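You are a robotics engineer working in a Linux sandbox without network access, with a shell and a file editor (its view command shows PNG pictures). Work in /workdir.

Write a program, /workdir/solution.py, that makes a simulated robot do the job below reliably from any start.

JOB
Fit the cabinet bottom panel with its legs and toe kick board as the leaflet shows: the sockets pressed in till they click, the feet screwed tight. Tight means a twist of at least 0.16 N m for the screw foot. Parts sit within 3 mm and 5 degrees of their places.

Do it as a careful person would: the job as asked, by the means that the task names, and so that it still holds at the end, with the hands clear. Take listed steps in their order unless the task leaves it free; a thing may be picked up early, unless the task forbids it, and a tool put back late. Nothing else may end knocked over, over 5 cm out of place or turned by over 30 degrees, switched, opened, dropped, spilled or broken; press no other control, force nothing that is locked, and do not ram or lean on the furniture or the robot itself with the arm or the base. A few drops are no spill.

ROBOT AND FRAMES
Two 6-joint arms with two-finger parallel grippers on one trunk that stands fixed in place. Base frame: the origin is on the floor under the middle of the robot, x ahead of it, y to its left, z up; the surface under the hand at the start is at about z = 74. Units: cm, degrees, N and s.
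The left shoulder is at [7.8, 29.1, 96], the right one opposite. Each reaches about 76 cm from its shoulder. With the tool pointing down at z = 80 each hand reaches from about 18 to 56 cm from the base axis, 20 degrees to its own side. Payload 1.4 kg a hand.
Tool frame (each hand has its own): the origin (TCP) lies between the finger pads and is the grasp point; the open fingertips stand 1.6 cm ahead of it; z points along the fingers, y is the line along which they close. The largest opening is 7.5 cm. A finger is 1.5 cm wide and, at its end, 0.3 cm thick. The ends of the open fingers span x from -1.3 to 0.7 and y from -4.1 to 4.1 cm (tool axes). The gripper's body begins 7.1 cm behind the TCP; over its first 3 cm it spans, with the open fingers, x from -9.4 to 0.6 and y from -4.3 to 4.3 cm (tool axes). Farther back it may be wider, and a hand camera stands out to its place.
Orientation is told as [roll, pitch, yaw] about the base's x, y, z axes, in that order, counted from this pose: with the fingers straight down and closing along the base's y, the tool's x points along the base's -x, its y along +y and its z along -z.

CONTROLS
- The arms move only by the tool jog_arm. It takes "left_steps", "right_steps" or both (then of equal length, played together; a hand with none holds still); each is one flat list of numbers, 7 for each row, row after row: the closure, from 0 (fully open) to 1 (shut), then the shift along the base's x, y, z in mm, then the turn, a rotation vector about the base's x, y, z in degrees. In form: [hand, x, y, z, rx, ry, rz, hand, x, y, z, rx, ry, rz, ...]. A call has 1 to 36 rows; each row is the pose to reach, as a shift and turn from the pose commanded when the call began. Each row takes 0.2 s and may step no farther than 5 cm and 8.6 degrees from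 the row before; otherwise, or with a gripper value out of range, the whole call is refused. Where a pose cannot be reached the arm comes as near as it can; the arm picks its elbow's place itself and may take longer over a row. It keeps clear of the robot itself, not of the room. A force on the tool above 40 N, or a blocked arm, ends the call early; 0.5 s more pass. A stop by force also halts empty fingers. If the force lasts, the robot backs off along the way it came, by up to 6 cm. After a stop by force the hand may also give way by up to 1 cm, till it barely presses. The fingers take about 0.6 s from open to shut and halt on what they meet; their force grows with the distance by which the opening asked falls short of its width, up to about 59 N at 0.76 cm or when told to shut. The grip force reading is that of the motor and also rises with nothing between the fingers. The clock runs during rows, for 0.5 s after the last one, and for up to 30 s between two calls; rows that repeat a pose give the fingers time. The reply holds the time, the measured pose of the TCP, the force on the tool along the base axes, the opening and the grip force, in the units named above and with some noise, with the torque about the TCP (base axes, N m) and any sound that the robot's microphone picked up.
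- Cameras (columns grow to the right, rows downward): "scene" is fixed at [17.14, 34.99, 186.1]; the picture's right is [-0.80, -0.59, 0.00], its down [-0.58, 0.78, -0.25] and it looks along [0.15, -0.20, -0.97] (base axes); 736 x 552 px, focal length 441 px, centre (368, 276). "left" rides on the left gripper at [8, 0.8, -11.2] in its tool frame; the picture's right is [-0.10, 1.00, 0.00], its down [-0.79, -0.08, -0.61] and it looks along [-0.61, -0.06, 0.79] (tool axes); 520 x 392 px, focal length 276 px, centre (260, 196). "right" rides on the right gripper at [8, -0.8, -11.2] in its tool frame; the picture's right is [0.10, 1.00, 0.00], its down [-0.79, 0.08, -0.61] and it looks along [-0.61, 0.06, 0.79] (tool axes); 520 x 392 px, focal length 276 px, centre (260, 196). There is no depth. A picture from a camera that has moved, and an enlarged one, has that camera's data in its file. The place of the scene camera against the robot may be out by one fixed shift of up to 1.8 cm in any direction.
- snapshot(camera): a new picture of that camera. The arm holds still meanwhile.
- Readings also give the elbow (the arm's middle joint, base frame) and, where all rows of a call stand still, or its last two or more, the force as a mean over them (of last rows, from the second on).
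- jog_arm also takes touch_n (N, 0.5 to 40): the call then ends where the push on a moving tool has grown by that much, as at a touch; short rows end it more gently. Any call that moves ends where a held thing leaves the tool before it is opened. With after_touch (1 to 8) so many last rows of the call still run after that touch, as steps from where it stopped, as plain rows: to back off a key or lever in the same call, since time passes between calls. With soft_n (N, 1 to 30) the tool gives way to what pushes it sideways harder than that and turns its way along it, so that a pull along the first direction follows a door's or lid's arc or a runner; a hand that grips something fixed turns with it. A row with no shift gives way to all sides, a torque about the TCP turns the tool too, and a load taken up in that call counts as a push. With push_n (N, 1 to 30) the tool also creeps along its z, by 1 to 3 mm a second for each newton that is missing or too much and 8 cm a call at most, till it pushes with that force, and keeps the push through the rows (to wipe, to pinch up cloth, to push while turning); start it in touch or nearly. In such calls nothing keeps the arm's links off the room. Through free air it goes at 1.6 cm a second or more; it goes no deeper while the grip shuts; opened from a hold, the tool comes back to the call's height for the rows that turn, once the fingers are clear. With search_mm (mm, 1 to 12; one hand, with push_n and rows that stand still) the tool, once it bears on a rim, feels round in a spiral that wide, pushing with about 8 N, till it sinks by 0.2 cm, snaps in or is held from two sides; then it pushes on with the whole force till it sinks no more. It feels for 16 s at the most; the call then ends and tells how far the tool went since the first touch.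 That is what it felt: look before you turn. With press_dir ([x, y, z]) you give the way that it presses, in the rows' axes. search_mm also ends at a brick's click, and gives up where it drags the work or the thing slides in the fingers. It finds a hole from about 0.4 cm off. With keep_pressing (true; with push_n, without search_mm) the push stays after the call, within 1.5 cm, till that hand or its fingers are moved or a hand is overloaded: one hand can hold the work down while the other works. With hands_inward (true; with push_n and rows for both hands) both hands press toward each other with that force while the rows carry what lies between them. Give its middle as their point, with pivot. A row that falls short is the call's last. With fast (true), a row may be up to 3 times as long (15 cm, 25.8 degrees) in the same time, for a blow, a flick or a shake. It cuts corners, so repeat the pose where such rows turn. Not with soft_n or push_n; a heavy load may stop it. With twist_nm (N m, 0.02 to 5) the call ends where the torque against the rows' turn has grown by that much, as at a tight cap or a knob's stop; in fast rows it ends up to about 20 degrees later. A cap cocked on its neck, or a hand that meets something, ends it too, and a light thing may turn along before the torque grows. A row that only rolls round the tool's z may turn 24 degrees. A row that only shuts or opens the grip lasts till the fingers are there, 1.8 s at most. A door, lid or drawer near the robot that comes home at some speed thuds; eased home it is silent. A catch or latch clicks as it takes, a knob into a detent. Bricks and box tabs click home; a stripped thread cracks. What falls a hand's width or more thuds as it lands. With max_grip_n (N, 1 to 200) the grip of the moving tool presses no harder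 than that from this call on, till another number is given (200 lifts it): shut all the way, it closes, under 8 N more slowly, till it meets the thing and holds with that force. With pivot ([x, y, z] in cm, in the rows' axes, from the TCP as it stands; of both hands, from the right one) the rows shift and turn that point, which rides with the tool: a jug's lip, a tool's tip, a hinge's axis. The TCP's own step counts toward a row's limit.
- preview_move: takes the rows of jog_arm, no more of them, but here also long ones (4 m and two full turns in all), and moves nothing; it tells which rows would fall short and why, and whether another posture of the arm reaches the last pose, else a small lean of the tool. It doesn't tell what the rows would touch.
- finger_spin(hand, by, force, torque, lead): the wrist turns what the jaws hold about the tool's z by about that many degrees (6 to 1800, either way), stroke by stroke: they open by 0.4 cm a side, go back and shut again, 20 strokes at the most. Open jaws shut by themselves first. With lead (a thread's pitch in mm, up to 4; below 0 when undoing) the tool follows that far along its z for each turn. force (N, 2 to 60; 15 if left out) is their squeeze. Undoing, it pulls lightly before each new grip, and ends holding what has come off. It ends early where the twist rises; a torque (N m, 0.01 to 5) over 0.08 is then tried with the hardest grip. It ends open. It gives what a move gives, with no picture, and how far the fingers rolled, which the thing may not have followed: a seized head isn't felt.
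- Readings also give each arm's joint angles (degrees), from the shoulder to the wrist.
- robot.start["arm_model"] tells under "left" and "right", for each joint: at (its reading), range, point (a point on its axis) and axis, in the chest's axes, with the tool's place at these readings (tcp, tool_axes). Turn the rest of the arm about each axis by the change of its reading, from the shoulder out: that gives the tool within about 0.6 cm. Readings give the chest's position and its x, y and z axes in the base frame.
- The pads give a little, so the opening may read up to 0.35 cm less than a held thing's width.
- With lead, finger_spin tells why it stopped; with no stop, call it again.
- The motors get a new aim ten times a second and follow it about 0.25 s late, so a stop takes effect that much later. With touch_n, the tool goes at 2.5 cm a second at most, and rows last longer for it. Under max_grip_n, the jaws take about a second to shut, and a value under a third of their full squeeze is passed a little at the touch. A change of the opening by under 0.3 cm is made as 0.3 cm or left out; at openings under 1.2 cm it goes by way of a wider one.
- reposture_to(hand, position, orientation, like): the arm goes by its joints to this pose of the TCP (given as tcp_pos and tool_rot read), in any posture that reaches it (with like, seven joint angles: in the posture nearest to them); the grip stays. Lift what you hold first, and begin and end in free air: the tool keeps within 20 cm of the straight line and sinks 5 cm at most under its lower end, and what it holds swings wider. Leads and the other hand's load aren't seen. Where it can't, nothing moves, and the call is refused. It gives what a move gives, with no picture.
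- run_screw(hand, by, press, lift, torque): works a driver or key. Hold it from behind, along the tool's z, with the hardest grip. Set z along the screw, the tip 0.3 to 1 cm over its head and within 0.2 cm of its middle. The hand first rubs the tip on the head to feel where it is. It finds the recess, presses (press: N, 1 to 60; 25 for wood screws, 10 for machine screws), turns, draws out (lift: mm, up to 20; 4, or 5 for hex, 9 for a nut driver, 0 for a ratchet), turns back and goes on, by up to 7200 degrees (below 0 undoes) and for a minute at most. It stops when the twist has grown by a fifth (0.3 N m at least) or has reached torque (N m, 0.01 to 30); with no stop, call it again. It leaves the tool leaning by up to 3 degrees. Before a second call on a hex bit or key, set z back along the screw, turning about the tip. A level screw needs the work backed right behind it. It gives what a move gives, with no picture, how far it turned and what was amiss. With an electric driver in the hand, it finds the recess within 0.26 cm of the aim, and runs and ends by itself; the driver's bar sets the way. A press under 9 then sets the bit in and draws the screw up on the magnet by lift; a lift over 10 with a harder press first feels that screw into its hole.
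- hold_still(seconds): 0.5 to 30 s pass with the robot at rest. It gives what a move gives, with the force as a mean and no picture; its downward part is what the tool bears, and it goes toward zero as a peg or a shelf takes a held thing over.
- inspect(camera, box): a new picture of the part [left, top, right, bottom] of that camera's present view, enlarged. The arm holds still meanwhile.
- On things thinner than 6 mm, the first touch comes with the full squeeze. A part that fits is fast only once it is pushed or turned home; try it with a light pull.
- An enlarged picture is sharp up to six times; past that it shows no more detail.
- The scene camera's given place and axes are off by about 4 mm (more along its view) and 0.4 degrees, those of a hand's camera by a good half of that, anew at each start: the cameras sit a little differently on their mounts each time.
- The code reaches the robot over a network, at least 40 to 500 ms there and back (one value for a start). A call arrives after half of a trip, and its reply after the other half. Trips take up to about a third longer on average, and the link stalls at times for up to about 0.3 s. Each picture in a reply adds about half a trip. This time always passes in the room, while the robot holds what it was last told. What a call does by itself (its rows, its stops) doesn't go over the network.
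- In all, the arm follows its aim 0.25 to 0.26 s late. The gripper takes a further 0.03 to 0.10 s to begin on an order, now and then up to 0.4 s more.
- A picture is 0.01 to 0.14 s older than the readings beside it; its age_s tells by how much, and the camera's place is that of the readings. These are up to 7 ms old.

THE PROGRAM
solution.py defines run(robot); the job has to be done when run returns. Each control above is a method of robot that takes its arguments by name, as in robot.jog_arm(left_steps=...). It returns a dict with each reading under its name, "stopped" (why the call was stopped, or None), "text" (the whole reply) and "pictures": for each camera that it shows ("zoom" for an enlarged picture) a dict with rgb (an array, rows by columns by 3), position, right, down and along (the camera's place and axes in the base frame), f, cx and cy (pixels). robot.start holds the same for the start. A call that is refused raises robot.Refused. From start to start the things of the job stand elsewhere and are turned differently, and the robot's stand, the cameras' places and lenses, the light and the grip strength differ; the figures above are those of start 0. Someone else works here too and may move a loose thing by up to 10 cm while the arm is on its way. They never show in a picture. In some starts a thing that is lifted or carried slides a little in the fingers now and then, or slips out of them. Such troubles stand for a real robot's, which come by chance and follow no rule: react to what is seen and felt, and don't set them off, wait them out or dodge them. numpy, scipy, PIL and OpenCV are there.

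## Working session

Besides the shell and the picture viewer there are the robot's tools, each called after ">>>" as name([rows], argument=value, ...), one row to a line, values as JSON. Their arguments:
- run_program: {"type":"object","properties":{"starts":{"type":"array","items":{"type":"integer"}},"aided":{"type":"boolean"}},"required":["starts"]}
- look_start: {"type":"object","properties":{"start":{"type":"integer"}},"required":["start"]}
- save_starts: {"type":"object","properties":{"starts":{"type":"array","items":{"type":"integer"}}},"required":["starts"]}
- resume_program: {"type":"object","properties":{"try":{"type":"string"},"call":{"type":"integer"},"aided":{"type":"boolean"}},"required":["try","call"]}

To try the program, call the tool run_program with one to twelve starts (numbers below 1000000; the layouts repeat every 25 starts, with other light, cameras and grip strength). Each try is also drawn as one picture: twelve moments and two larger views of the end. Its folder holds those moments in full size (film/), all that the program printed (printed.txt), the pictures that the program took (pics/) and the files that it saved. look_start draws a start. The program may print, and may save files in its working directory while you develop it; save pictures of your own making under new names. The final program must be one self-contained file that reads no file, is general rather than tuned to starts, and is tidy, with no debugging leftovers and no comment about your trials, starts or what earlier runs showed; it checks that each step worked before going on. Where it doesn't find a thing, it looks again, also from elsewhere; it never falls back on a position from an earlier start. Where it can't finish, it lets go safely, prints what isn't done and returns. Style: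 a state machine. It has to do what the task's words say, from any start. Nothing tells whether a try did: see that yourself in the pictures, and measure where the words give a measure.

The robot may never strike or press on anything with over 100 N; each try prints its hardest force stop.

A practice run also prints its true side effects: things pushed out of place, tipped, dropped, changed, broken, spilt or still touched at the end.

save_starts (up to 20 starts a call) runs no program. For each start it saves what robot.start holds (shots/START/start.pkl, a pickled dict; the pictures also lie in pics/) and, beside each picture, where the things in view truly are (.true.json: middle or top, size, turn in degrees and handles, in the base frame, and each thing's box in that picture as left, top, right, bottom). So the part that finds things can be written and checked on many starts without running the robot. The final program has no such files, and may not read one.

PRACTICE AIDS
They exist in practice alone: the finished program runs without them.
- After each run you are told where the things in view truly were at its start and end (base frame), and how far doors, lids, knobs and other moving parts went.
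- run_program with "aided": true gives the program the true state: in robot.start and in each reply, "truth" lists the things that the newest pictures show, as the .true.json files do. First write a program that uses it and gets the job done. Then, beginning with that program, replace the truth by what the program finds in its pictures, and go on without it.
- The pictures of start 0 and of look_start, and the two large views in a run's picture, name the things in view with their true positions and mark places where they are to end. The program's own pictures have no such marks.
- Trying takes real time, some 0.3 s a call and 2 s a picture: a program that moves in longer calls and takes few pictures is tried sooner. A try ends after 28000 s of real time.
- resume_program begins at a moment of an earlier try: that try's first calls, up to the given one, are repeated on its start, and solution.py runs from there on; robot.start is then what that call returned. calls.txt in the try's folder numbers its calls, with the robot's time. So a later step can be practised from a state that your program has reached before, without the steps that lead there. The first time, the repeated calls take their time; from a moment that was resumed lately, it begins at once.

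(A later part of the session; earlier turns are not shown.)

```bash
cd /workdir && cat src/40_arm.py src/50_plan.py
```

```text
# ---------------------------------------------------------------- the arms

FINGERS_DOWN = np.diag([-1.0, 1.0, -1.0])
JOINT_LOW = np.array([-148, -88, 18, -88, 2, -118.0])
JOINT_HIGH = np.array([173, 118, 175, 88, 178, 118.0])
JOINT_POINTS = np.array([[0, 0, 0], [2, 0, 0], [2, 0, 26.4], [26.5, 0, 32.4], [26.5, 0, 25], [26.5, 0, 25]])
STIFFNESS = np.radians([80, 80, 80, 10, 10, 10])        # N m per degree
DEAD_BAND = 0.28                                        # degrees that friction holds a joint off its aim
FULL_OPENING = 7.5
# What the readings miss: joint offsets, give of the links (degrees per N m), place of the base, camera mount.
ERROR_MEAN = np.r_[np.zeros(6), 0.07, 0.07, 0.07, 0.55, 0.7, 0.6, np.zeros(12)]
ERROR_SPREAD = np.r_[[2.0] * 6, 0.01, 0.1, 0.1, 0.3, 0.3, 0.01, [1.5] * 3, 0.2, 0.2, 0.6, [0.04] * 3, [0.25] * 3]


class Setback(Exception):
    """A step did not go as planned."""


def tool_axes(heading, tilt=0):
    """Fingers down, then swung out by tilt toward the heading."""
    return rot_about('z', heading) @ rot_about('y', -np.asarray(tilt)) @ FINGERS_DOWN


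def shoulder(side):
    return np.array([6.0, 30.0 * side, 96.0])


def joints_for(side, tools):
    """The six joint angles that bring the tool to each pose; out of reach the elbow is straight."""
    wrist = (tools @ [-4.4, 0, -16.63, 1])[..., :3] - shoulder(side)
    ahead, fingers = unit(wrist * [1, 1, 0]), tools[..., :3, 2]
    across = np.cross(UP, ahead)
    pitch = np.arctan2((fingers * ahead).sum(-1), fingers[..., 2]) % (2 * np.pi)
    out, up = (wrist * ahead).sum(-1) - 2 - 7.4 * np.sin(pitch), wrist[..., 2] - 7.4 * np.cos(pitch)
    upper, fore, reach = 26.4, np.hypot(24.5, 6), np.hypot(out, up)
    raised = np.arccos(np.clip((upper ** 2 + reach ** 2 - fore ** 2) / (2 * upper * reach), -1, 1))
    bent = np.arccos(np.clip((upper ** 2 + fore ** 2 - reach ** 2) / (2 * upper * fore), -1, 1))
    lift, elbow = np.pi / 2 - np.arctan2(up, out) - raised, np.pi - bent + np.arctan2(6, 24.5)
    hinge = np.cross(np.sin(pitch)[..., None] * ahead + np.cos(pitch)[..., None] * UP, across)
    back = -tools[..., :3, 0]
    roll = np.arctan2(-(np.cross(hinge, back) * fingers).sum(-1), (hinge * back).sum(-1))
    swing = np.arcsin(np.clip((fingers * across).sum(-1), -1, 1))
    return np.degrees(np.stack([-side * np.arctan2(wrist[..., 1], wrist[..., 0]), lift, elbow,
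                                pitch - lift - elbow, np.pi / 2 + side * swing, side * roll], -1))


def joint_margin(joints):
    return np.minimum(joints - JOINT_LOW, JOINT_HIGH - joints).min(-1)


def linkage(side, joints):
    """The tool's pose, and a point and the direction of each joint's axis."""
    axes = np.array([[0, 0, -side], [0, 1, 0], [0, 1, 0], [0, 1, 0], [side, 0, 0], [0, 0, side]], float)
    frame, points, directions = pose(shoulder(side)), [], []
    for point, axis, turned in zip(JOINT_POINTS, axes, rot(axes * (joints - [0, 0, 90, 90, 90, 0])[:, None])):
        points.append(apply(frame, point))
        directions.append(frame[:3, :3] @ axis)
        frame = frame @ pose(point - turned @ point, turned)
    return frame @ pose([22.1, 0, 8.37], FINGERS_DOWN), np.array(points), np.array(directions)


def jacobian(side, joints, point):
    """Joint torques (N m) for each unit of force (N) at a point and of torque."""
    _, points, directions = linkage(side, joints)
    return np.c_[np.cross(directions, point - points) / 100, directions]


def weight_torques(side, joints):
    tool, points, directions = linkage(side, joints)
    links = [((points[1] + points[2]) / 2, 1.2, 1), ((points[2] + points[3]) / 2, 0.9, 2),
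             (points[4], 0.4, 3), (apply(tool, [-4, 0, -10]), 0.7, 5)]
    return sum((np.cross(middle - points, -0.0981 * mass * UP) * directions).sum(1) * (np.arange(6) <= last)
               for middle, mass, last in links)


def true_tool(side, joints, errors, load=0.0):
    """Where the tool really is at these joint readings, while the joints bear down with load (N m)."""
    bent = joints + errors[:6] + errors[6:12] * (weight_torques(side, joints) - load)
    return nudged(np.eye(4), errors[12:18]) @ linkage(side, bent)[0]


class Arm:
    """One arm with its gripper and camera: knows its true pose and moves it."""

    def __init__(self, robot, name):
        self.robot, self.name, self.side = robot, name, 1 if name == 'left' else -1
        self.errors, self.mount, self.white = ERROR_MEAN.copy(), np.eye(4), None
        self.closure, self.parked, self.aim_known, self.heard = 0.0, False, False, ''
        self.take(robot.start)
        self.aim = self.joints

    def take(self, reply):
        axes = Rotation.from_euler('xyz', reply[self.name + '_tool_rot'], degrees=True).as_matrix() @ FINGERS_DOWN
        self.reading = pose(reply[self.name + '_tcp_pos'], axes)
        self.joints = joints_for(self.side, self.reading)
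        self.width, self.twist = reply[self.name + '_grip_width'], reply[self.name + '_wrist_torque'][2]
        self.heard += str(reply.get('heard') or '')
        if reply.get('stopped'):
            self.aim, self.aim_known = self.joints, False

    @property
    def load(self):
        """The torques with which the joints press on something, beyond their friction."""
        lag = self.aim - self.joints
        return STIFFNESS * (lag - np.clip(lag, -DEAD_BAND, DEAD_BAND))

    @property
    def tool(self):
        return true_tool(self.side, self.joints, self.errors, self.load)

    @property
    def lagging(self):
        return (abs(self.aim - self.joints) > [1, 1, 1, 2, 2, 2]).any()

    def pressing(self):
        """The force with which the tool presses down."""
        slopes = jacobian(self.side, self.joints, self.reading[:3, 3])
        return -np.linalg.lstsq(slopes[:, :3], self.load, rcond=None)[0][2]

    def joints_near(self, tools):
        """The joint readings for tool poses, but for the give of the links."""
        return joints_for(self.side, inv(nudged(np.eye(4), self.errors[12:18])) @ tools) - self.errors[:6]

    def joints_at(self, tool):
        """The joint readings at which the tool really has this pose."""
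        joints = self.joints_near(tool)
        return joints - self.errors[6:12] * weight_torques(self.side, joints)

    def aim_for(self, tool, force, point):
        """The joint aims at which the tool has this pose while it presses with a force at a point."""
        joints = self.joints_at(tool)
        torques = jacobian(self.side, joints + self.errors[:6], point)[:, :3] @ force
        return joints + torques * (1 / STIFFNESS + self.errors[6:12])

    def play(self, aims, **options):
        """Runs through joint aims, a row each; returns why it was stopped, if it was."""
        self.parked = False
        poses = [linkage(self.side, aim)[0] for aim in [self.aim, *aims]]
        widest, done = 25 if options.get('fast') else 8.5, 0
        while done < len(aims):
            rows = [np.zeros(6)]
            for tool in poses[done + 1:done + 37]:
                row = step_between(poses[done], tool)
                if len(rows) > 1 and (norm(row[3:]) > 170 or norm(row[3:] - rows[-1][3:]) > widest):
                    break
                rows.append(row)
            steps = [float(x) for row in rows[1:] for x in (self.closure, *10 * row[:3], *row[3:])]
            reply = self.robot.jog_arm(**{self.name + '_steps': steps}, **options)
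            done += len(rows) - 1
            self.aim = aims[done - 1]
            self.take(reply)
            if reply['stopped']:
                return reply['stopped']
        return None

    def paced(self, path, shift, swing):
        """Rows of at most this shift and swing along a path of joint aims from the present one, eased at both ends."""
        path = np.array([self.aim, *path])
        fine = np.concatenate([np.linspace(a, b, int(abs(b - a).max() / 4) + 2)[1:] for a, b in zip(path, path[1:])])
        fine = np.r_[path[:1], fine]
        poses = [linkage(self.side, joints)[0] for joints in fine]
        steps = np.array([step_between(a, b) for a, b in zip(poses, poses[1:])])
        length = np.r_[0, np.cumsum(np.maximum(norm(steps[:, :3]) / shift, norm(steps[:, 3:]) / swing) + 1e-6)]
        for count in itertools.count(1):
            row = np.arange(count)
            strides = np.minimum(1, np.minimum(1.8 * (row + 1), 0.3 * (count - row) ** 2) / shift)
            if strides.sum() >= length[-1]:
                marks = np.cumsum(strides) / strides.sum() * length[-1]
                return list(np.stack([np.interp(marks, length, column) for column in fine.T], -1))

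    def follow(self, path, shift=4.0, swing=7.5):
        """Moves through free air along joint readings, the last of them landed with friction allowed for."""
        before = path[max(len(path) - 3, 0)] if len(path) > 1 else self.joints
        last = path[-1] + np.clip(path[-1] - before, -0.6 * DEAD_BAND, 0.6 * DEAD_BAND)
        stopped = self.play(self.paced([*path[:-1], last], shift, swing), **({'fast': True} if swing > 8 else {}))
        if stopped:
            raise Setback(f'the {self.name} arm was stopped: {stopped}')

    def line(self, *tools):
        """Moves the tool along straight lines."""
        path = []
        for start, end in zip([self.tool, *tools], tools):
            step = step_between(start, end)
            count = int(max(norm(step[:3]) / 2, norm(step[3:]) / 10)) + 1
            path += [self.joints_at(nudged(start, step * (k + 1) / count)) for k in range(count)]
        self.follow(path, 2.0)

    def reposture(self, joints):
        """Goes straight to these joint readings, which also makes the aim known again."""
        tool = linkage(self.side, joints)[0]
        angles = Rotation.from_matrix(tool[:3, :3] @ FINGERS_DOWN).as_euler('xyz', degrees=True)
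        reply = self.robot.reposture_to(hand=self.name, position=tool[:3, 3].tolist(), orientation=angles.tolist(),
                                        like=np.insert(joints, 2, 0).tolist())
        self.aim, self.aim_known = joints, True
        self.take(reply)

    @property
    def parking(self):
        return pose([8, 55 * self.side, 100], tool_axes(85 * self.side))

    def open_to(self, width):
        """Sets the opening for the next move."""
        self.closure = float(np.clip(1 - width / FULL_OPENING, 0, 1))

    def work_fingers(self, width):
        self.open_to(width)
        self.play([self.aim] * 2)

    def view_of(self, picture):
        """A picture of the hand's camera with its true pose, and the gripper marked as hiding things."""
        tool = self.tool
        view = View(picture, self.white, tool @ nudged(np.eye(4), self.errors[18:]) @ self.mount @ inv(self.reading))
        grow = int(0.2 * view.pixels_per_cm(tool[:3, 3]))
        view.hidden = (view.mask([(fingertips(self.width), tool)], grow // 2 + 1)
                       | view.mask([(gripper_body(self.width), tool)], grow * 2))
        return view

    def look(self):
        return self.view_of(self.robot.snapshot(camera=self.name)['pictures'][self.name])

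    def zoom(self, view, point, span):
        """An enlarged picture about span (cm) high round a point of the present view."""
        return self.view_of(self.robot.inspect(camera=self.name, box=view.box(point, span))['pictures']['zoom'])


# ---------------------------------------------------------------- planning

Move = namedtuple('Move', 'arm grip width target final cost')
Obstacles = namedtuple('Obstacles', 'supports others')
BACK_OFF = 6.0
FINGER_PLAY = 1.8
REGRIP_COST = 4.0


def hand_points(width):
    """Centres and radii of balls that cover the hand, in the tool frame."""
    balls = []
    for z, back, thick in [(1.5, -0.6, 0.3), (0.6, -1.3, 0.45), (-0.5, -2.1, 0.65), (-1.5, -2.9, 0.9),
                           (-2.6, -4.0, 1.3), (-3.6, -5.4, 1.8), (-4.6, -7.4, 2.2), (-5.6, -9.4, 2.5)]:
        for x, side, out in itertools.product(np.linspace(0.6, back, int((0.6 - back) / 1.4) + 2), (1, -1), (0, thick)):
            balls.append([x, side * (width / 2 + out), z, 0.4 * (z < -3)])
    balls += [[x, y, -7.6, 1.5] for x in np.linspace(-8.4, -0.4, 5) for y in np.linspace(-3.4, 3.4, 4)]
    balls += [[-4.4, 0, z, 3.6] for z in (-11, -14, -17)] + [[-8.5, 0, -9.8, 2], [8.4, 0, -12.1, 2.6]]
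    balls += [[x, 0, -12.1, 1.2] for x in (0, 1.7, 3.4, 5.1)]
    balls = np.array(balls)
    return balls[:, :3], balls[:, 3]


def arm_points(side, joints):
    """Centres and radii of balls that cover the wrist and forearm."""
    swing, lift = np.radians(-side * joints[..., :1]), np.radians(joints[..., 1:2])
    fore = lift + np.radians(joints[..., 2:3])
    pitch = fore + np.radians(joints[..., 3:4])
    ahead = np.concatenate([np.cos(swing), np.sin(swing), 0 * swing], -1)

    def way(angle):
        return np.sin(angle) * ahead + np.cos(angle) * UP

    elbow = shoulder(side) + 2 * ahead + 26.4 * way(lift)
    bend = elbow + 24.5 * way(fore) + 6 * way(fore - np.pi / 2)
    motor = bend + 7.4 * way(pitch) + 6 * way(pitch - np.pi / 2)
    return np.stack([motor, bend, 0.75 * bend + 0.25 * elbow, (bend + elbow) / 2], -2), np.full(4, 4.8)


def clearance(points, radii, things, table=False):
    """The least gap, up to 3 cm, between each set of balls and the things."""
    flat, sizes = points.reshape(-1, 3), np.broadcast_to(radii, points.shape[:-1]).ravel()
    gaps = np.minimum(flat[:, 2] - TABLE_Z - sizes, 3.0) if table else np.full(len(flat), 3.0)
    low, high = (flat - sizes[:, None]).min(0) - 3, (flat + sizes[:, None]).max(0) + 3
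    for shape, frame in things:
        corners = apply(frame, shape.corners)
        if (corners.min(0) < high).all() and (corners.max(0) > low).all():
            local = apply(inv(frame), flat)
            near = np.flatnonzero((abs(local - shape.middle) - shape.size / 2).max(1) - sizes < 3)
            for solid in shape.solids:
                gap = (local[near] @ solid.normals.T - solid.offsets).max(1) - sizes[near]
                gaps[near] = np.minimum(gaps[near], gap)
    return gaps.reshape(points.shape[:-1]).min(-1)


def robot_points(side, tools, width):
    """The balls of hand and arm for each tool pose."""
    hand, hand_radii = hand_points(width)
    arm, arm_radii = arm_points(side, joints_for(side, tools))
    return np.concatenate([apply(tools, hand), arm], -2), np.r_[hand_radii, arm_radii]


def backed_off(tools, share=1.0):
    return pose(share * UP) @ tools @ pose([0, 0, -share * BACK_OFF])


def grips_of(kind, frame):
    """Tool poses in the part's frame, with the width and the cost of each."""
    level = np.degrees(np.arctan2(frame[2, 1], frame[2, 0]))
    tools, widths, costs = [], [], []
    for hold in kind.holds:
        headings = hold.headings or level + np.arange(0, 360, 15)
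        axes = tool_axes(*(grid.ravel() for grid in np.meshgrid(headings, np.arange(-180, 180, 7.5))))
        pad = np.array([hold.pad[0], 0, hold.pad[1]])
        drop = -(axes[:, 2] @ (np.array([[0.6, 0, 1.6], [-0.6, 0, 1.5]]) - pad).T).min(1)
        height = np.maximum(hold.height, hold.floor + drop)
        tools.append(pose(height[:, None] * UP + [hold.along, 0, 0] - axes @ pad, axes))
        widths.append(np.full(len(axes), hold.width))
        costs.append(np.full(len(axes), hold.cost))
    tools, widths, costs = map(np.concatenate, (tools, widths, costs))
    free = np.zeros(len(tools), bool)
    for width in set(widths):
        points = apply(tools[widths == width], hand_points(width + 0.3)[0])
        free[widths == width] = clearance(points, hand_points(width)[1], [(kind.shape, np.eye(4))]) > 0.05
    return tools[free], widths[free], costs[free]


def posture_costs(arm, tools, rise):
    """How awkward it is to work at each tool pose; infinite where the arm can't."""
    costs = np.full(tools.shape[:-2], np.inf)
    lowest = apply(tools, [[0, 2, 1.5], [0, -2, 1.5], [-9.4, 0, -4.7], [10, 0, -11]])[..., 2].min(-1)
    able = (tools[..., 2, 2] < -0.25) & (abs(tools[..., 2, 1]) < 0.65) & (lowest > TABLE_Z)
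    tools = tools[able]
    margin = np.min([joint_margin(arm.joints_near(at)) for at in (tools, shifted(tools, rise * UP), backed_off(tools))], 0)
    tilt = np.degrees(np.arccos(-tools[:, 2, 2].clip(-1, 1)))
    outward = np.degrees(np.arcsin(-tools[:, 2, 0]))
    costs[able] = np.where(margin > 4, (tilt / 50) ** 2 + 3 * ramp(margin, 22, 4) ** 2 + 4 * tools[:, 2, 1] ** 2
                           + 0.5 * ramp(outward, 15, -15), np.inf)
    return costs


def crowding_costs(arm, tools, widths, rise, obstacles):
    """What it costs to come so near to other things at each tool pose; infinite where the hand would hit them."""
    costs = np.zeros(len(tools))
    for width in set(widths):
        at = tools[widths == width]
        opened = np.stack([at, backed_off(at, 0.33), backed_off(at, 0.67), backed_off(at)], 1)
        shut = np.stack([at, shifted(at, 0.5 * rise * UP), shifted(at, rise * UP)], 1)
        (wide, radii), (narrow, _) = robot_points(arm.side, opened, width + FINGER_PLAY), robot_points(arm.side, shut, width)
        points = np.concatenate([wide, narrow], 1)
        under = clearance(points, radii, obstacles.supports, table=True).min(1)
        beside = clearance(points, radii, obstacles.others).min(1)
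        costs[widths == width] = np.where((under > 0.05) & (beside > 0.15), 3 * ramp(beside, 1.6, 0.15) ** 2, np.inf)
    return costs


def choose_move(arms, kind, start, seats, stops, obstacles, held=None, shunned=()):
    """The next carry of a part: to one of its seats, or to a stop from which another grip gets it further.

    stops() gives poses at which it may be set down, and their costs.  held: the Move whose grip already holds it.
    """
    grips, widths, grip_costs = grips_of(kind, start)
    if held:
        grips, widths, grip_costs = np.r_[grips, [held.grip]], np.r_[widths, held.width], np.r_[grip_costs, 0]
    owner = np.repeat(np.arange(len(arms)), len(grips))
    grips, widths, grip_costs = np.tile(grips, (len(arms), 1, 1)), np.tile(widths, len(arms)), np.tile(grip_costs, len(arms))

    def postures(frames, rise):
        return np.concatenate([posture_costs(arm, frames @ grips[owner == k, None], rise) for k, arm in enumerate(arms)])

    def with_crowding(costs, frame, rise, rows):
        for k, arm in enumerate(arms):
            mine = rows & (owner == k) & np.isfinite(costs)
            if mine.any():
                costs[mine] += crowding_costs(arm, frame @ grips[mine], widths[mine], rise, obstacles)
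        return costs

    every = np.ones(len(grips), bool)
    if held:
        taking = np.full(len(grips), np.inf)
        taking[np.flatnonzero(owner == arms.index(held.arm))[-1]] = 0
    else:
        taking = with_crowding(postures(start[None], 3.0)[:, 0], start, 3.0, every) + grip_costs
        for tool in shunned:
            taking += 3 * (norm((start @ grips)[:, :3, :3] - tool[:3, :3]).sum(1) < 0.9)
    seating = np.stack([with_crowding(1.5 * postures(seat[None], kind.rise)[:, 0], seat, kind.rise, every) for seat in seats], 1)
    finishing = seating.min(1) + grip_costs
    row = np.argmin(taking + finishing)
    best = Move(arms[owner[row]], grips[row], widths[row], seats[seating[row].argmin()], True, (taking + finishing)[row])
    if best.cost > REGRIP_COST + 2 and np.isfinite(taking).any() and np.isfinite(finishing).any():
        frames, stop_costs = stops()
        stopping = 0.5 * (postures(frames, 3.0) + grip_costs[:, None])
        unchecked = np.ones(len(frames), bool)
        while len(frames):
            rest, chain = finishing, []
            for _ in range(3):
                onward = stopping + rest[:, None]
                putting = stopping + onward.min(0) + stop_costs + REGRIP_COST
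                rest = putting.min(1)
                chain.insert(0, (putting.argmin(1), onward.argmin(0)))
                if np.isfinite(taking + rest).any():
                    break
            row = first = np.argmin(taking + rest)
            if not (taking + rest)[first] < best.cost:
                break
            visited = []
            for put, take in chain:
                visited.append(put[row])
                row = take[put[row]]
            if not unchecked[visited].any():
                return Move(arms[owner[first]], grips[first], widths[first], frames[visited[0]], False, (taking + rest)[first])
            for stop in {stop for stop in visited if unchecked[stop]}:
                useful = np.isfinite(taking) | np.isfinite(finishing) | (len(chain) > 1)
                stopping[:, stop] = np.where(useful, with_crowding(stopping[:, stop], frames[stop], 3.0, useful), np.inf)
                unchecked[stop] = False
    return best if np.isfinite(best.cost) else None


def route(arm, tool, obstacles, load=None):
    """Joint readings that take the tool to a pose over whatever is in the way; load: points that ride with it."""
    start, end = arm.joints, arm.joints_at(tool)
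    share = np.linspace(0, 1, 25)[:, None]
    width, best = max(arm.width, FULL_OPENING * (1 - arm.closure)), None
    for lift, fold, wait in [(0, 0, 0), (5, 0, 0), (9, 0, 0.1), (14, 0, 0.15), (16, 12, 0.15), (22, 5, 0.2), (30, 25, 0.2), (35, 10, 0.25)]:
        onward = ramp(share, wait, 1 - wait)
        bump = np.sin(np.pi / 2 * ramp(np.minimum(share, 1 - share), 0, 0.3))
        path = np.clip(start + onward * (end - start) + bump * [0, -lift, fold, lift - fold, 0, 0], JOINT_LOW - 2, JOINT_HIGH)
        tools = np.array([true_tool(arm.side, joints, arm.errors) for joints in path])
        points, radii = robot_points(arm.side, tools, width)
        if load is not None:
            points, radii = np.concatenate([points, apply(tools, load)], 1), np.r_[radii, np.zeros(len(load))]
        gaps = clearance(points, radii, obstacles.supports + obstacles.others, table=True)
        travelled = np.minimum(norm(points - points[0]).max(1), norm(points - points[-1]).max(1))
        wanted = np.minimum(2.5, np.minimum(gaps[0], gaps[-1]) - 0.1 + 0.25 * travelled)
        short = np.maximum(wanted - gaps, 0).max()
        if best is None or short < best[0] - 0.1:
            best = short, path
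        if short < 0.1:
            break
    return list(best[1][1:-1]) + [end]


def travel(arm, tool, obstacles, load=None):
    """Takes the tool to a pose in free air: briskly when empty, gently with a load."""
    arm.follow(route(arm, tool, obstacles, load), *((7.0, 14.0) if load is None else (4.0, 7.5)))
    if arm.lagging or not arm.aim_known:
        debug('resync', arm.name, arm.aim_known, arm.aim - arm.joints)
        arm.reposture(arm.aim)
        if arm.lagging:
            raise Setback(f'the {arm.name} arm is held back')
```

```bash
cd /workdir && cat src/60_survey.py dev/dbg.py dev/guard.py dev/x5.py dev/lib.py dev/mk.sh
```

```text
# ---------------------------------------------------------------- finding things

ON_TABLE = [1, 1, 0.15, 0.5, 0.5, 8]


def upright(frame, height):
    return pose([*frame[:2, 3], height], rot_about('z', yaw_of(frame)))


def best_match(view, shape, frames, reach, hidden):
    """The best fitting of several poses, slid to where it fits, and its score."""
    matches = [match(view, shape, frame, reach, hidden) for frame in frames]
    best = int(np.argmax([score for score, _ in matches]))
    return slid(view, shape, frames[best], matches[best][1]), matches[best][0]


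def turned(shape, frame, angles):
    """The pose turned about the upright through the shape's middle."""
    middle = pose(apply(frame, shape.middle))
    return [middle @ turn('z', angle) @ inv(middle) @ frame for angle in angles]


def white_in(view, panel):
    """The colour of the panel's face."""
    points = np.array(list(itertools.product(np.arange(-7, 7), np.arange(-10, 10), [0])))
    points = apply(panel, points)
    pixels = view.project(points[view.shows(points, 2)])
    pixels = pixels[sample(view.hidden, pixels) == 0]
    return np.array([np.percentile(sample(view.rgb[..., c], pixels), 60) for c in range(3)])


class SceneCamera:
    """The fixed camera; the panel tells its height and what is white."""

    def __init__(self, robot):
        self.robot, self.correction, self.white, self.wide = robot, np.eye(4), None, None

    def look(self):
        self.wide = View(self.robot.snapshot(camera='scene')['pictures']['scene'], self.white, self.correction)
        return self.wide

    def zoom(self, point, span):
        """An enlarged picture about span (cm) high round a point."""
        box = self.wide.box(point, span)
        return View(self.robot.inspect(camera='scene', box=box)['pictures']['zoom'], self.white, self.correction)

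    def find_panel(self):
        """The panel's pose, or None."""
        view = self.look()
        grid = np.stack(np.meshgrid(np.arange(10, 85, 0.5), np.arange(-60, 60, 0.5), [PANEL_Z], indexing='ij'), -1)[:, :, 0]
        blue = sample(view.rgb[..., 2], view.project(grid))
        contrast = cv2.blur(blue, (60, 44)) - cv2.blur(blue, (72, 56))
        panel = pose(grid[np.unravel_index(contrast.argmax(), contrast.shape)])
        self.white = white_in(view, panel)
        view = self.zoom(panel[:3, 3], 48)
        panel, _ = best_match(view, PANEL, turned(PANEL, panel, range(-20, 21, 4)), 3, view.hidden)
        found = max((fit(view, PANEL, frame, [2, 2, 1.5, 0.4, 0.4, 5], reach=1.0) for frame in turned(PANEL, panel, (0, 180))),
                    key=lambda result: result.support)
        if found.support < 0.5:
            return None
        middle = found.frame[:3, 3]
        self.correction = shifted(self.correction, (middle - view.eye) * (PANEL_Z - middle[2]) / (middle - view.eye)[2])
        return upright(pose(view.lift(view.project(middle), PANEL_Z), found.frame[:3, :3]), PANEL_Z)


def camera_in_tool(side):
    along, right = np.array([-0.61, -0.06 * side, 0.79]), np.array([-0.1 * side, 1, 0])
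    return pose([8, 0.8 * side, -11.2], Rotation.from_matrix(np.array([right, np.cross(along, right), along]).T).as_matrix())


def viewpoints(arm, point, distances, obstacles, lowest):
    """Free tool poses from which the hand's camera looks at a point, just past the fingertips."""
    heading, tilt, roll, distance = np.array(list(itertools.product(range(-180, 180, 15), range(-15, 70, 10), (-20, 0, 20), distances))).T
    axes = tool_axes(heading, tilt) @ rot_about('x', roll)
    camera = camera_in_tool(arm.side)
    tools = pose(point - (axes @ (camera[:3, 3] + distance[:, None] * (camera[:3, :3] @ unit(np.array([0, -0.25, 1]))))[..., None])[..., 0], axes)
    tools = tools[(tools[:, 2, 3] > lowest) & (joint_margin(arm.joints_near(tools)) > 15)]
    if len(tools):
        tools = tools[clearance(*robot_points(arm.side, tools, FULL_OPENING), obstacles.supports + obstacles.others, table=True) > 2.9]
    return tools


def calibration_poses(arm, panel, obstacles, count=6):
    """Views of the panel that tell the most about the arm's errors, in an order that keeps the way short."""
    tools = viewpoints(arm, panel[:3, 3], (26, 33), obstacles, TABLE_Z + 15)
    tools = tools[::len(tools) // 150 + 1]
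    joints, slopes = arm.joints_near(tools), []
    for tool, angles in zip(tools, joints):
        turning = jacobian(arm.side, angles, panel[:3, 3]).T * np.c_[[np.radians(100) / 0.06] * 3 + [1 / 0.12] * 3]
        shifting = np.r_[np.eye(3) / 0.06, np.zeros((3, 3))]
        slopes.append(np.c_[turning, turning * weight_torques(arm.side, angles), shifting] * ERROR_SPREAD[:15])
    known, chosen = np.eye(15), []
    for _ in range(count):
        chosen.append(max(set(range(len(tools))) - set(chosen), key=lambda k: np.linalg.slogdet(known + slopes[k].T @ slopes[k])[1]))
        known = known + slopes[chosen[-1]].T @ slopes[chosen[-1]]
    order = min(itertools.permutations(chosen), key=lambda order: abs(np.diff([arm.joints, *joints[list(order)]], axis=0)).max(1).sum())
    return tools[list(order)]


def calibrate(arm, panel, obstacles, things):
    """Fits the arm's errors and its camera's mount to several views of the panel and of its own fingertips."""
    sightings, mounts = [], []

    def misses(errors):
        parts = [(errors - ERROR_MEAN) / ERROR_SPREAD]
        for joints, seen, weight in sightings:
            frame = true_tool(arm.side, joints, errors) @ nudged(np.eye(4), errors[18:]) @ arm.mount @ seen
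            parts.append(weight @ step_between(panel, frame))
        return np.concatenate(parts)

    for tool in calibration_poses(arm, panel, obstacles):
        travel(arm, tool, obstacles)
        view, tool = arm.look(), arm.tool
        if not sightings:
            arm.white = view.white = white_in(view, panel)
        hidden = view.mask(things, 5)
        guess, _ = best_match(view, PANEL, turned(PANEL, panel, range(-6, 7, 3)), 4 if len(sightings) < 3 else 2, hidden)
        found = fit(view, PANEL, guess, [2, 2, 1.5, 3, 3, 4], hidden, reach=1.6)
        roots = cv2.dilate(view.paint(np.zeros_like(hidden), gripper_body(arm.width), tool), np.ones((13, 13), np.uint8))
        tips = fit(view, fingertips(arm.width), tool, [0.3, 0.3, 0.3, 0.2, 0.2, 0.2], roots, 0.5, tool[:3, :3])
        debug('cal', arm.name, arm.joints, step_between(panel, found.frame), '%.2f %.2f' % (found.support, tips.support), step_between(np.eye(4), inv(tips.frame) @ tool))
        if found.support > 0.5:
            spread = np.linalg.inv(found.information + 1e-3 * np.eye(6)) + np.diag([0.04] * 3 + [0.1] * 3) ** 2
            correction = tool @ nudged(np.eye(4), arm.errors[18:]) @ arm.mount
            sightings.append((arm.joints, inv(correction) @ found.frame, np.linalg.cholesky(np.linalg.inv(spread)).T))
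        if tips.support > 0.75:
            mounts.append(step_between(np.eye(4), inv(tips.frame) @ tool @ nudged(np.eye(4), arm.errors[18:]) @ arm.mount))
            arm.mount = nudged(np.eye(4), np.median(mounts, 0))
        arm.errors = least_squares(misses, arm.errors, x_scale=ERROR_SPREAD, loss='soft_l1', f_scale=2, max_nfev=8).x
    debug('errors', arm.errors, np.median(mounts, 0), misses(arm.errors)[24:].reshape(-1, 6))
    return len(sightings) >= 4


# ---- development aids
import os, pickle, time
np.set_printoptions(precision=2, suppress=True, linewidth=200)
_LOG = None
CLOCK = {'t': 0, 'n': 0}
def debug(*a):
    global _LOG
    if os.path.exists('src'):
        return print(*a)
    if _LOG is None:
        _LOG = open('out.txt', 'w')
    print('[%d %.0f]' % (CLOCK['n'], CLOCK['t']), *a, file=_LOG, flush=True)
class Spy:
    def __init__(s, robot):
        s._r = robot; s.start = robot.start; s.Refused = robot.Refused; s.last = robot.start
    def __getattr__(s, name):
        def call(**k):
            r = getattr(s._r, name)(**k); CLOCK['n'] += 1; CLOCK['t'] = r.get('time_s', CLOCK['t']); s.last = r
            extra = {a: b for a, b in r.items() if not a.startswith(('left', 'right', 'chest', 'text', 'time_s', 'pictures', 'truth', 'both')) and b is not None}
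            extra = {a: b for a, b in extra.items() if 'joints allow' not in a}
            if extra and name not in ('snapshot', 'inspect'): debug('   reply', name, extra)
            return r
        return call
def keep(tag, view, items, hidden=None):
    "saves an overlay picture"
    if os.path.exists('src'): return
    im = (255 * (view.rgb / 255) ** .6).astype('uint8')[..., ::-1].copy()
    hidden = view.hidden if hidden is None else hidden
    im[(hidden > 0) & (cv2.erode(hidden, np.ones((3, 3), 'uint8')) == 0)] = (255, 120, 0)
    k = 2 if im.shape[1] < 600 else 1.5
    im = cv2.resize(im, None, fx=k, fy=k, interpolation=cv2.INTER_CUBIC)
    for sh, T in items:
        P, _, ol = sh.seen_from(apply(inv(T), view.eye))
        for p, s in zip(view.project(apply(T, P)) * k - .5, ol):
            if abs(p).max() < 5000: cv2.circle(im, tuple(int(x) for x in p * 8), 7, (0, 0, 255) if s else (0, 255, 0), -1, cv2.LINE_AA, 3)
    cv2.imwrite('k%04d_%s.jpg' % (CLOCK['n'], tag), im, [1, 85])
def stash(tag, obj):
    if not os.path.exists('src'): pickle.dump(obj, open('s%04d_%s.pkl' % (CLOCK['n'], tag), 'wb'))
_run=run
def run(robot):
    import traceback
    try: _run(robot)
    except Exception: debug(traceback.format_exc()); print('EXC', traceback.format_exc()[-160:])
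UNSEEN=Shape('white',[Solid(rectangle(200,200,70),-2,9),Solid(rectangle(100,200,71),0,26)],50)
def pack(v): return dict(rgb=v.rgb.astype('uint8'),frame=v.frame,focal=v.focal,centre=v.centre,white=v.white,hidden=np.packbits(v.hidden))
def run(robot):
    robot=Spy(robot); arms=[Arm(robot,n) for n in('left','right')]
    for a in arms: a.reposture(joints_for(a.side,a.parking))
    cam=SceneCamera(robot); panel=cam.find_panel(); cam.look(); T=list(robot.last['truth'])
    def more():
        T.extend([t for t in robot.last['truth'] if t['centre'] not in [x['centre'] for x in T]])
    D=dict(panel=panel,scene=pack(cam.wide),sweep=[],tenon=[],truth=T); debug('panel',panel[:3,3],yaw_of(panel))
    obs=Obstacles([],[(STAND,np.eye(4)),(UNSEEN,panel)])
    true=np.round(panel[:2,3]/5)*5; off=np.r_[panel[:2,3]-true,0]; D['off']=off
    for a in arms:
        calibrate(a,panel,obs,[])
        for dx,dy in [(-12,17),(12,17),(12,41),(-12,41)]:
            p=panel[:3,3]+[dx,dy*a.side,0]
            tools=viewpoints(a,p,(34,40),obs,TABLE_Z+16)
            eyes=(tools@camera_in_tool(a.side))[:,:3,3]; steep=np.degrees(np.arccos(unit(eyes-p)[:,2]))
            j=a.joints_near(tools); c=np.maximum(steep,20)+abs(j-a.joints).max(1)/5+abs(j[:,5])/8-norm(eyes-p)/2
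            k=c.argmin(); travel(a,tools[k],obs); debug('sweep',dx,dy,len(tools),steep[k],a.joints,a.aim-a.joints)
            D['sweep'].append(pack(a.look())); more()
        if a.side>0: travel(a,a.parking,obs)
    things=[]
    for t in T:
        k={'leg socket':SOCKETS,'plinth leg':LEGS,'kick clip':CLIPS,'screw foot':FEET,'toe kick board':BOARDS}.get(t['name'])
        if k: R=rot_about('z',t['yaw']-(90 if k is CLIPS else 0))@rot_about('x',t['tilt']); things.append((k.shape,pose(np.array(t['centre'])+off-R@k.shape.middle,R)))
    obs=Obstacles([(SLAB,panel)],[(STAND,np.eye(4)),(LEAFLET,panel@pose([23,0,-1.8],rot_about('y',30)))]+things)
    a=arms[1]
    for i,(sh,F) in enumerate([t for t in things if t[0] is LEG]):
        p=apply(F,[0,0,1.5]); tools=viewpoints(a,p,(20,25,30,36),obs,TABLE_Z+9)
        eyes=(tools@camera_in_tool(a.side))[:,:3,3]; ang=np.degrees(np.arccos(unit(eyes-p)@F[:3,2])); j=a.joints_near(tools)
        blocked=np.array([any(s.blocks(apply(inv(G),e),apply(inv(G),apply(F,[[0,0,.2],[0,0,5]])),norm(e-p)-2).any() for s,G in things if G is not F) for e in eyes])
        c=100*blocked+np.maximum([40,50,55,62][i]-ang,0)+abs(j-a.joints).max(1)/10+norm(eyes-p)/5
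        k=c.argmin(); travel(a,tools[k],obs); debug('tenon',len(tools),ang[k],ang.max(),blocked[k],norm(eyes[k]-p),a.joints)
        v=a.look(); z=a.zoom(v,apply(F,[0,0,3.5]),11); D['tenon'].append((F,pack(v),pack(z)))
    stash('D',D)
import os,glob,json,pickle,sys,time
os.chdir('/workdir'); sys.path.insert(0,'tmp')
for _f in sorted(glob.glob('src/*.py')): exec(compile(open(_f).read(),_f,'exec'))
np.set_printoptions(precision=2,suppress=True,linewidth=170)
from mont import mont
def load(f):
    d=json.load(open(f[:-4]+'.json')); d['rgb']=cv2.imread(f)[...,::-1].copy(); return d
def guess_white(rgb):
    im=rgb.reshape(-1,3).astype(float)+1; a=np.log(im[:,0]/im[:,1]);b=np.log(im[:,2]/im[:,1])
    wood=(b<-.2)&(b>-.55)&(a>.02)&(a<.25)&(im.mean(1)>55)
    return np.percentile(im[wood],60,axis=0)/(np.exp([.18,0,-.33])*.70)
def overlay(view,items,k=2,box=None,gam=.6,hidden=None):
    im=(255*(view.rgb/255)**gam).astype('uint8')[...,::-1].copy()
    if hidden is not None: im[hidden>0,0]=160
    o=np.zeros(2)
    if box is not None:
        o=np.array(box[:2],int); im=cv2.warpAffine(im,np.float32([[1,0,-o[0]],[0,1,-o[1]]]),(int(box[2]-box[0]),int(box[3]-box[1])))
    im=cv2.resize(im,None,fx=k,fy=k,interpolation=cv2.INTER_CUBIC)
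    for sh,T in items:
        P,_,ol=sh.seen_from(apply(inv(T),view.eye))
        for p,s in zip((view.project(apply(T,P))-o)*k-.5,ol):
            if abs(p).max()<5000: cv2.circle(im,tuple(int(x) for x in p*8),7,(0,0,255) if s else (0,255,0),-1,cv2.LINE_AA,3)
    return im
def crop(view,sh,T,size=380,pad=1.25,**k):
    uv=view.project(apply(T,sh.corners)); c=(uv.min(0)+uv.max(0))/2; r=int(np.ptp(uv,axis=0).max()*pad/2)+2
    c=c.astype(int); return cv2.resize(overlay(view,[(sh,T)],size/(2*r),[c[0]-r,c[1]-r,c[0]+r,c[1]+r],**k),(size,size))
exec(open('dev/dbg.py').read())
#!/bin/bash
cd /workdir; cat src/*.py dev/dbg.py "$@" > solution.py; python -m py_compile solution.py && echo built
```

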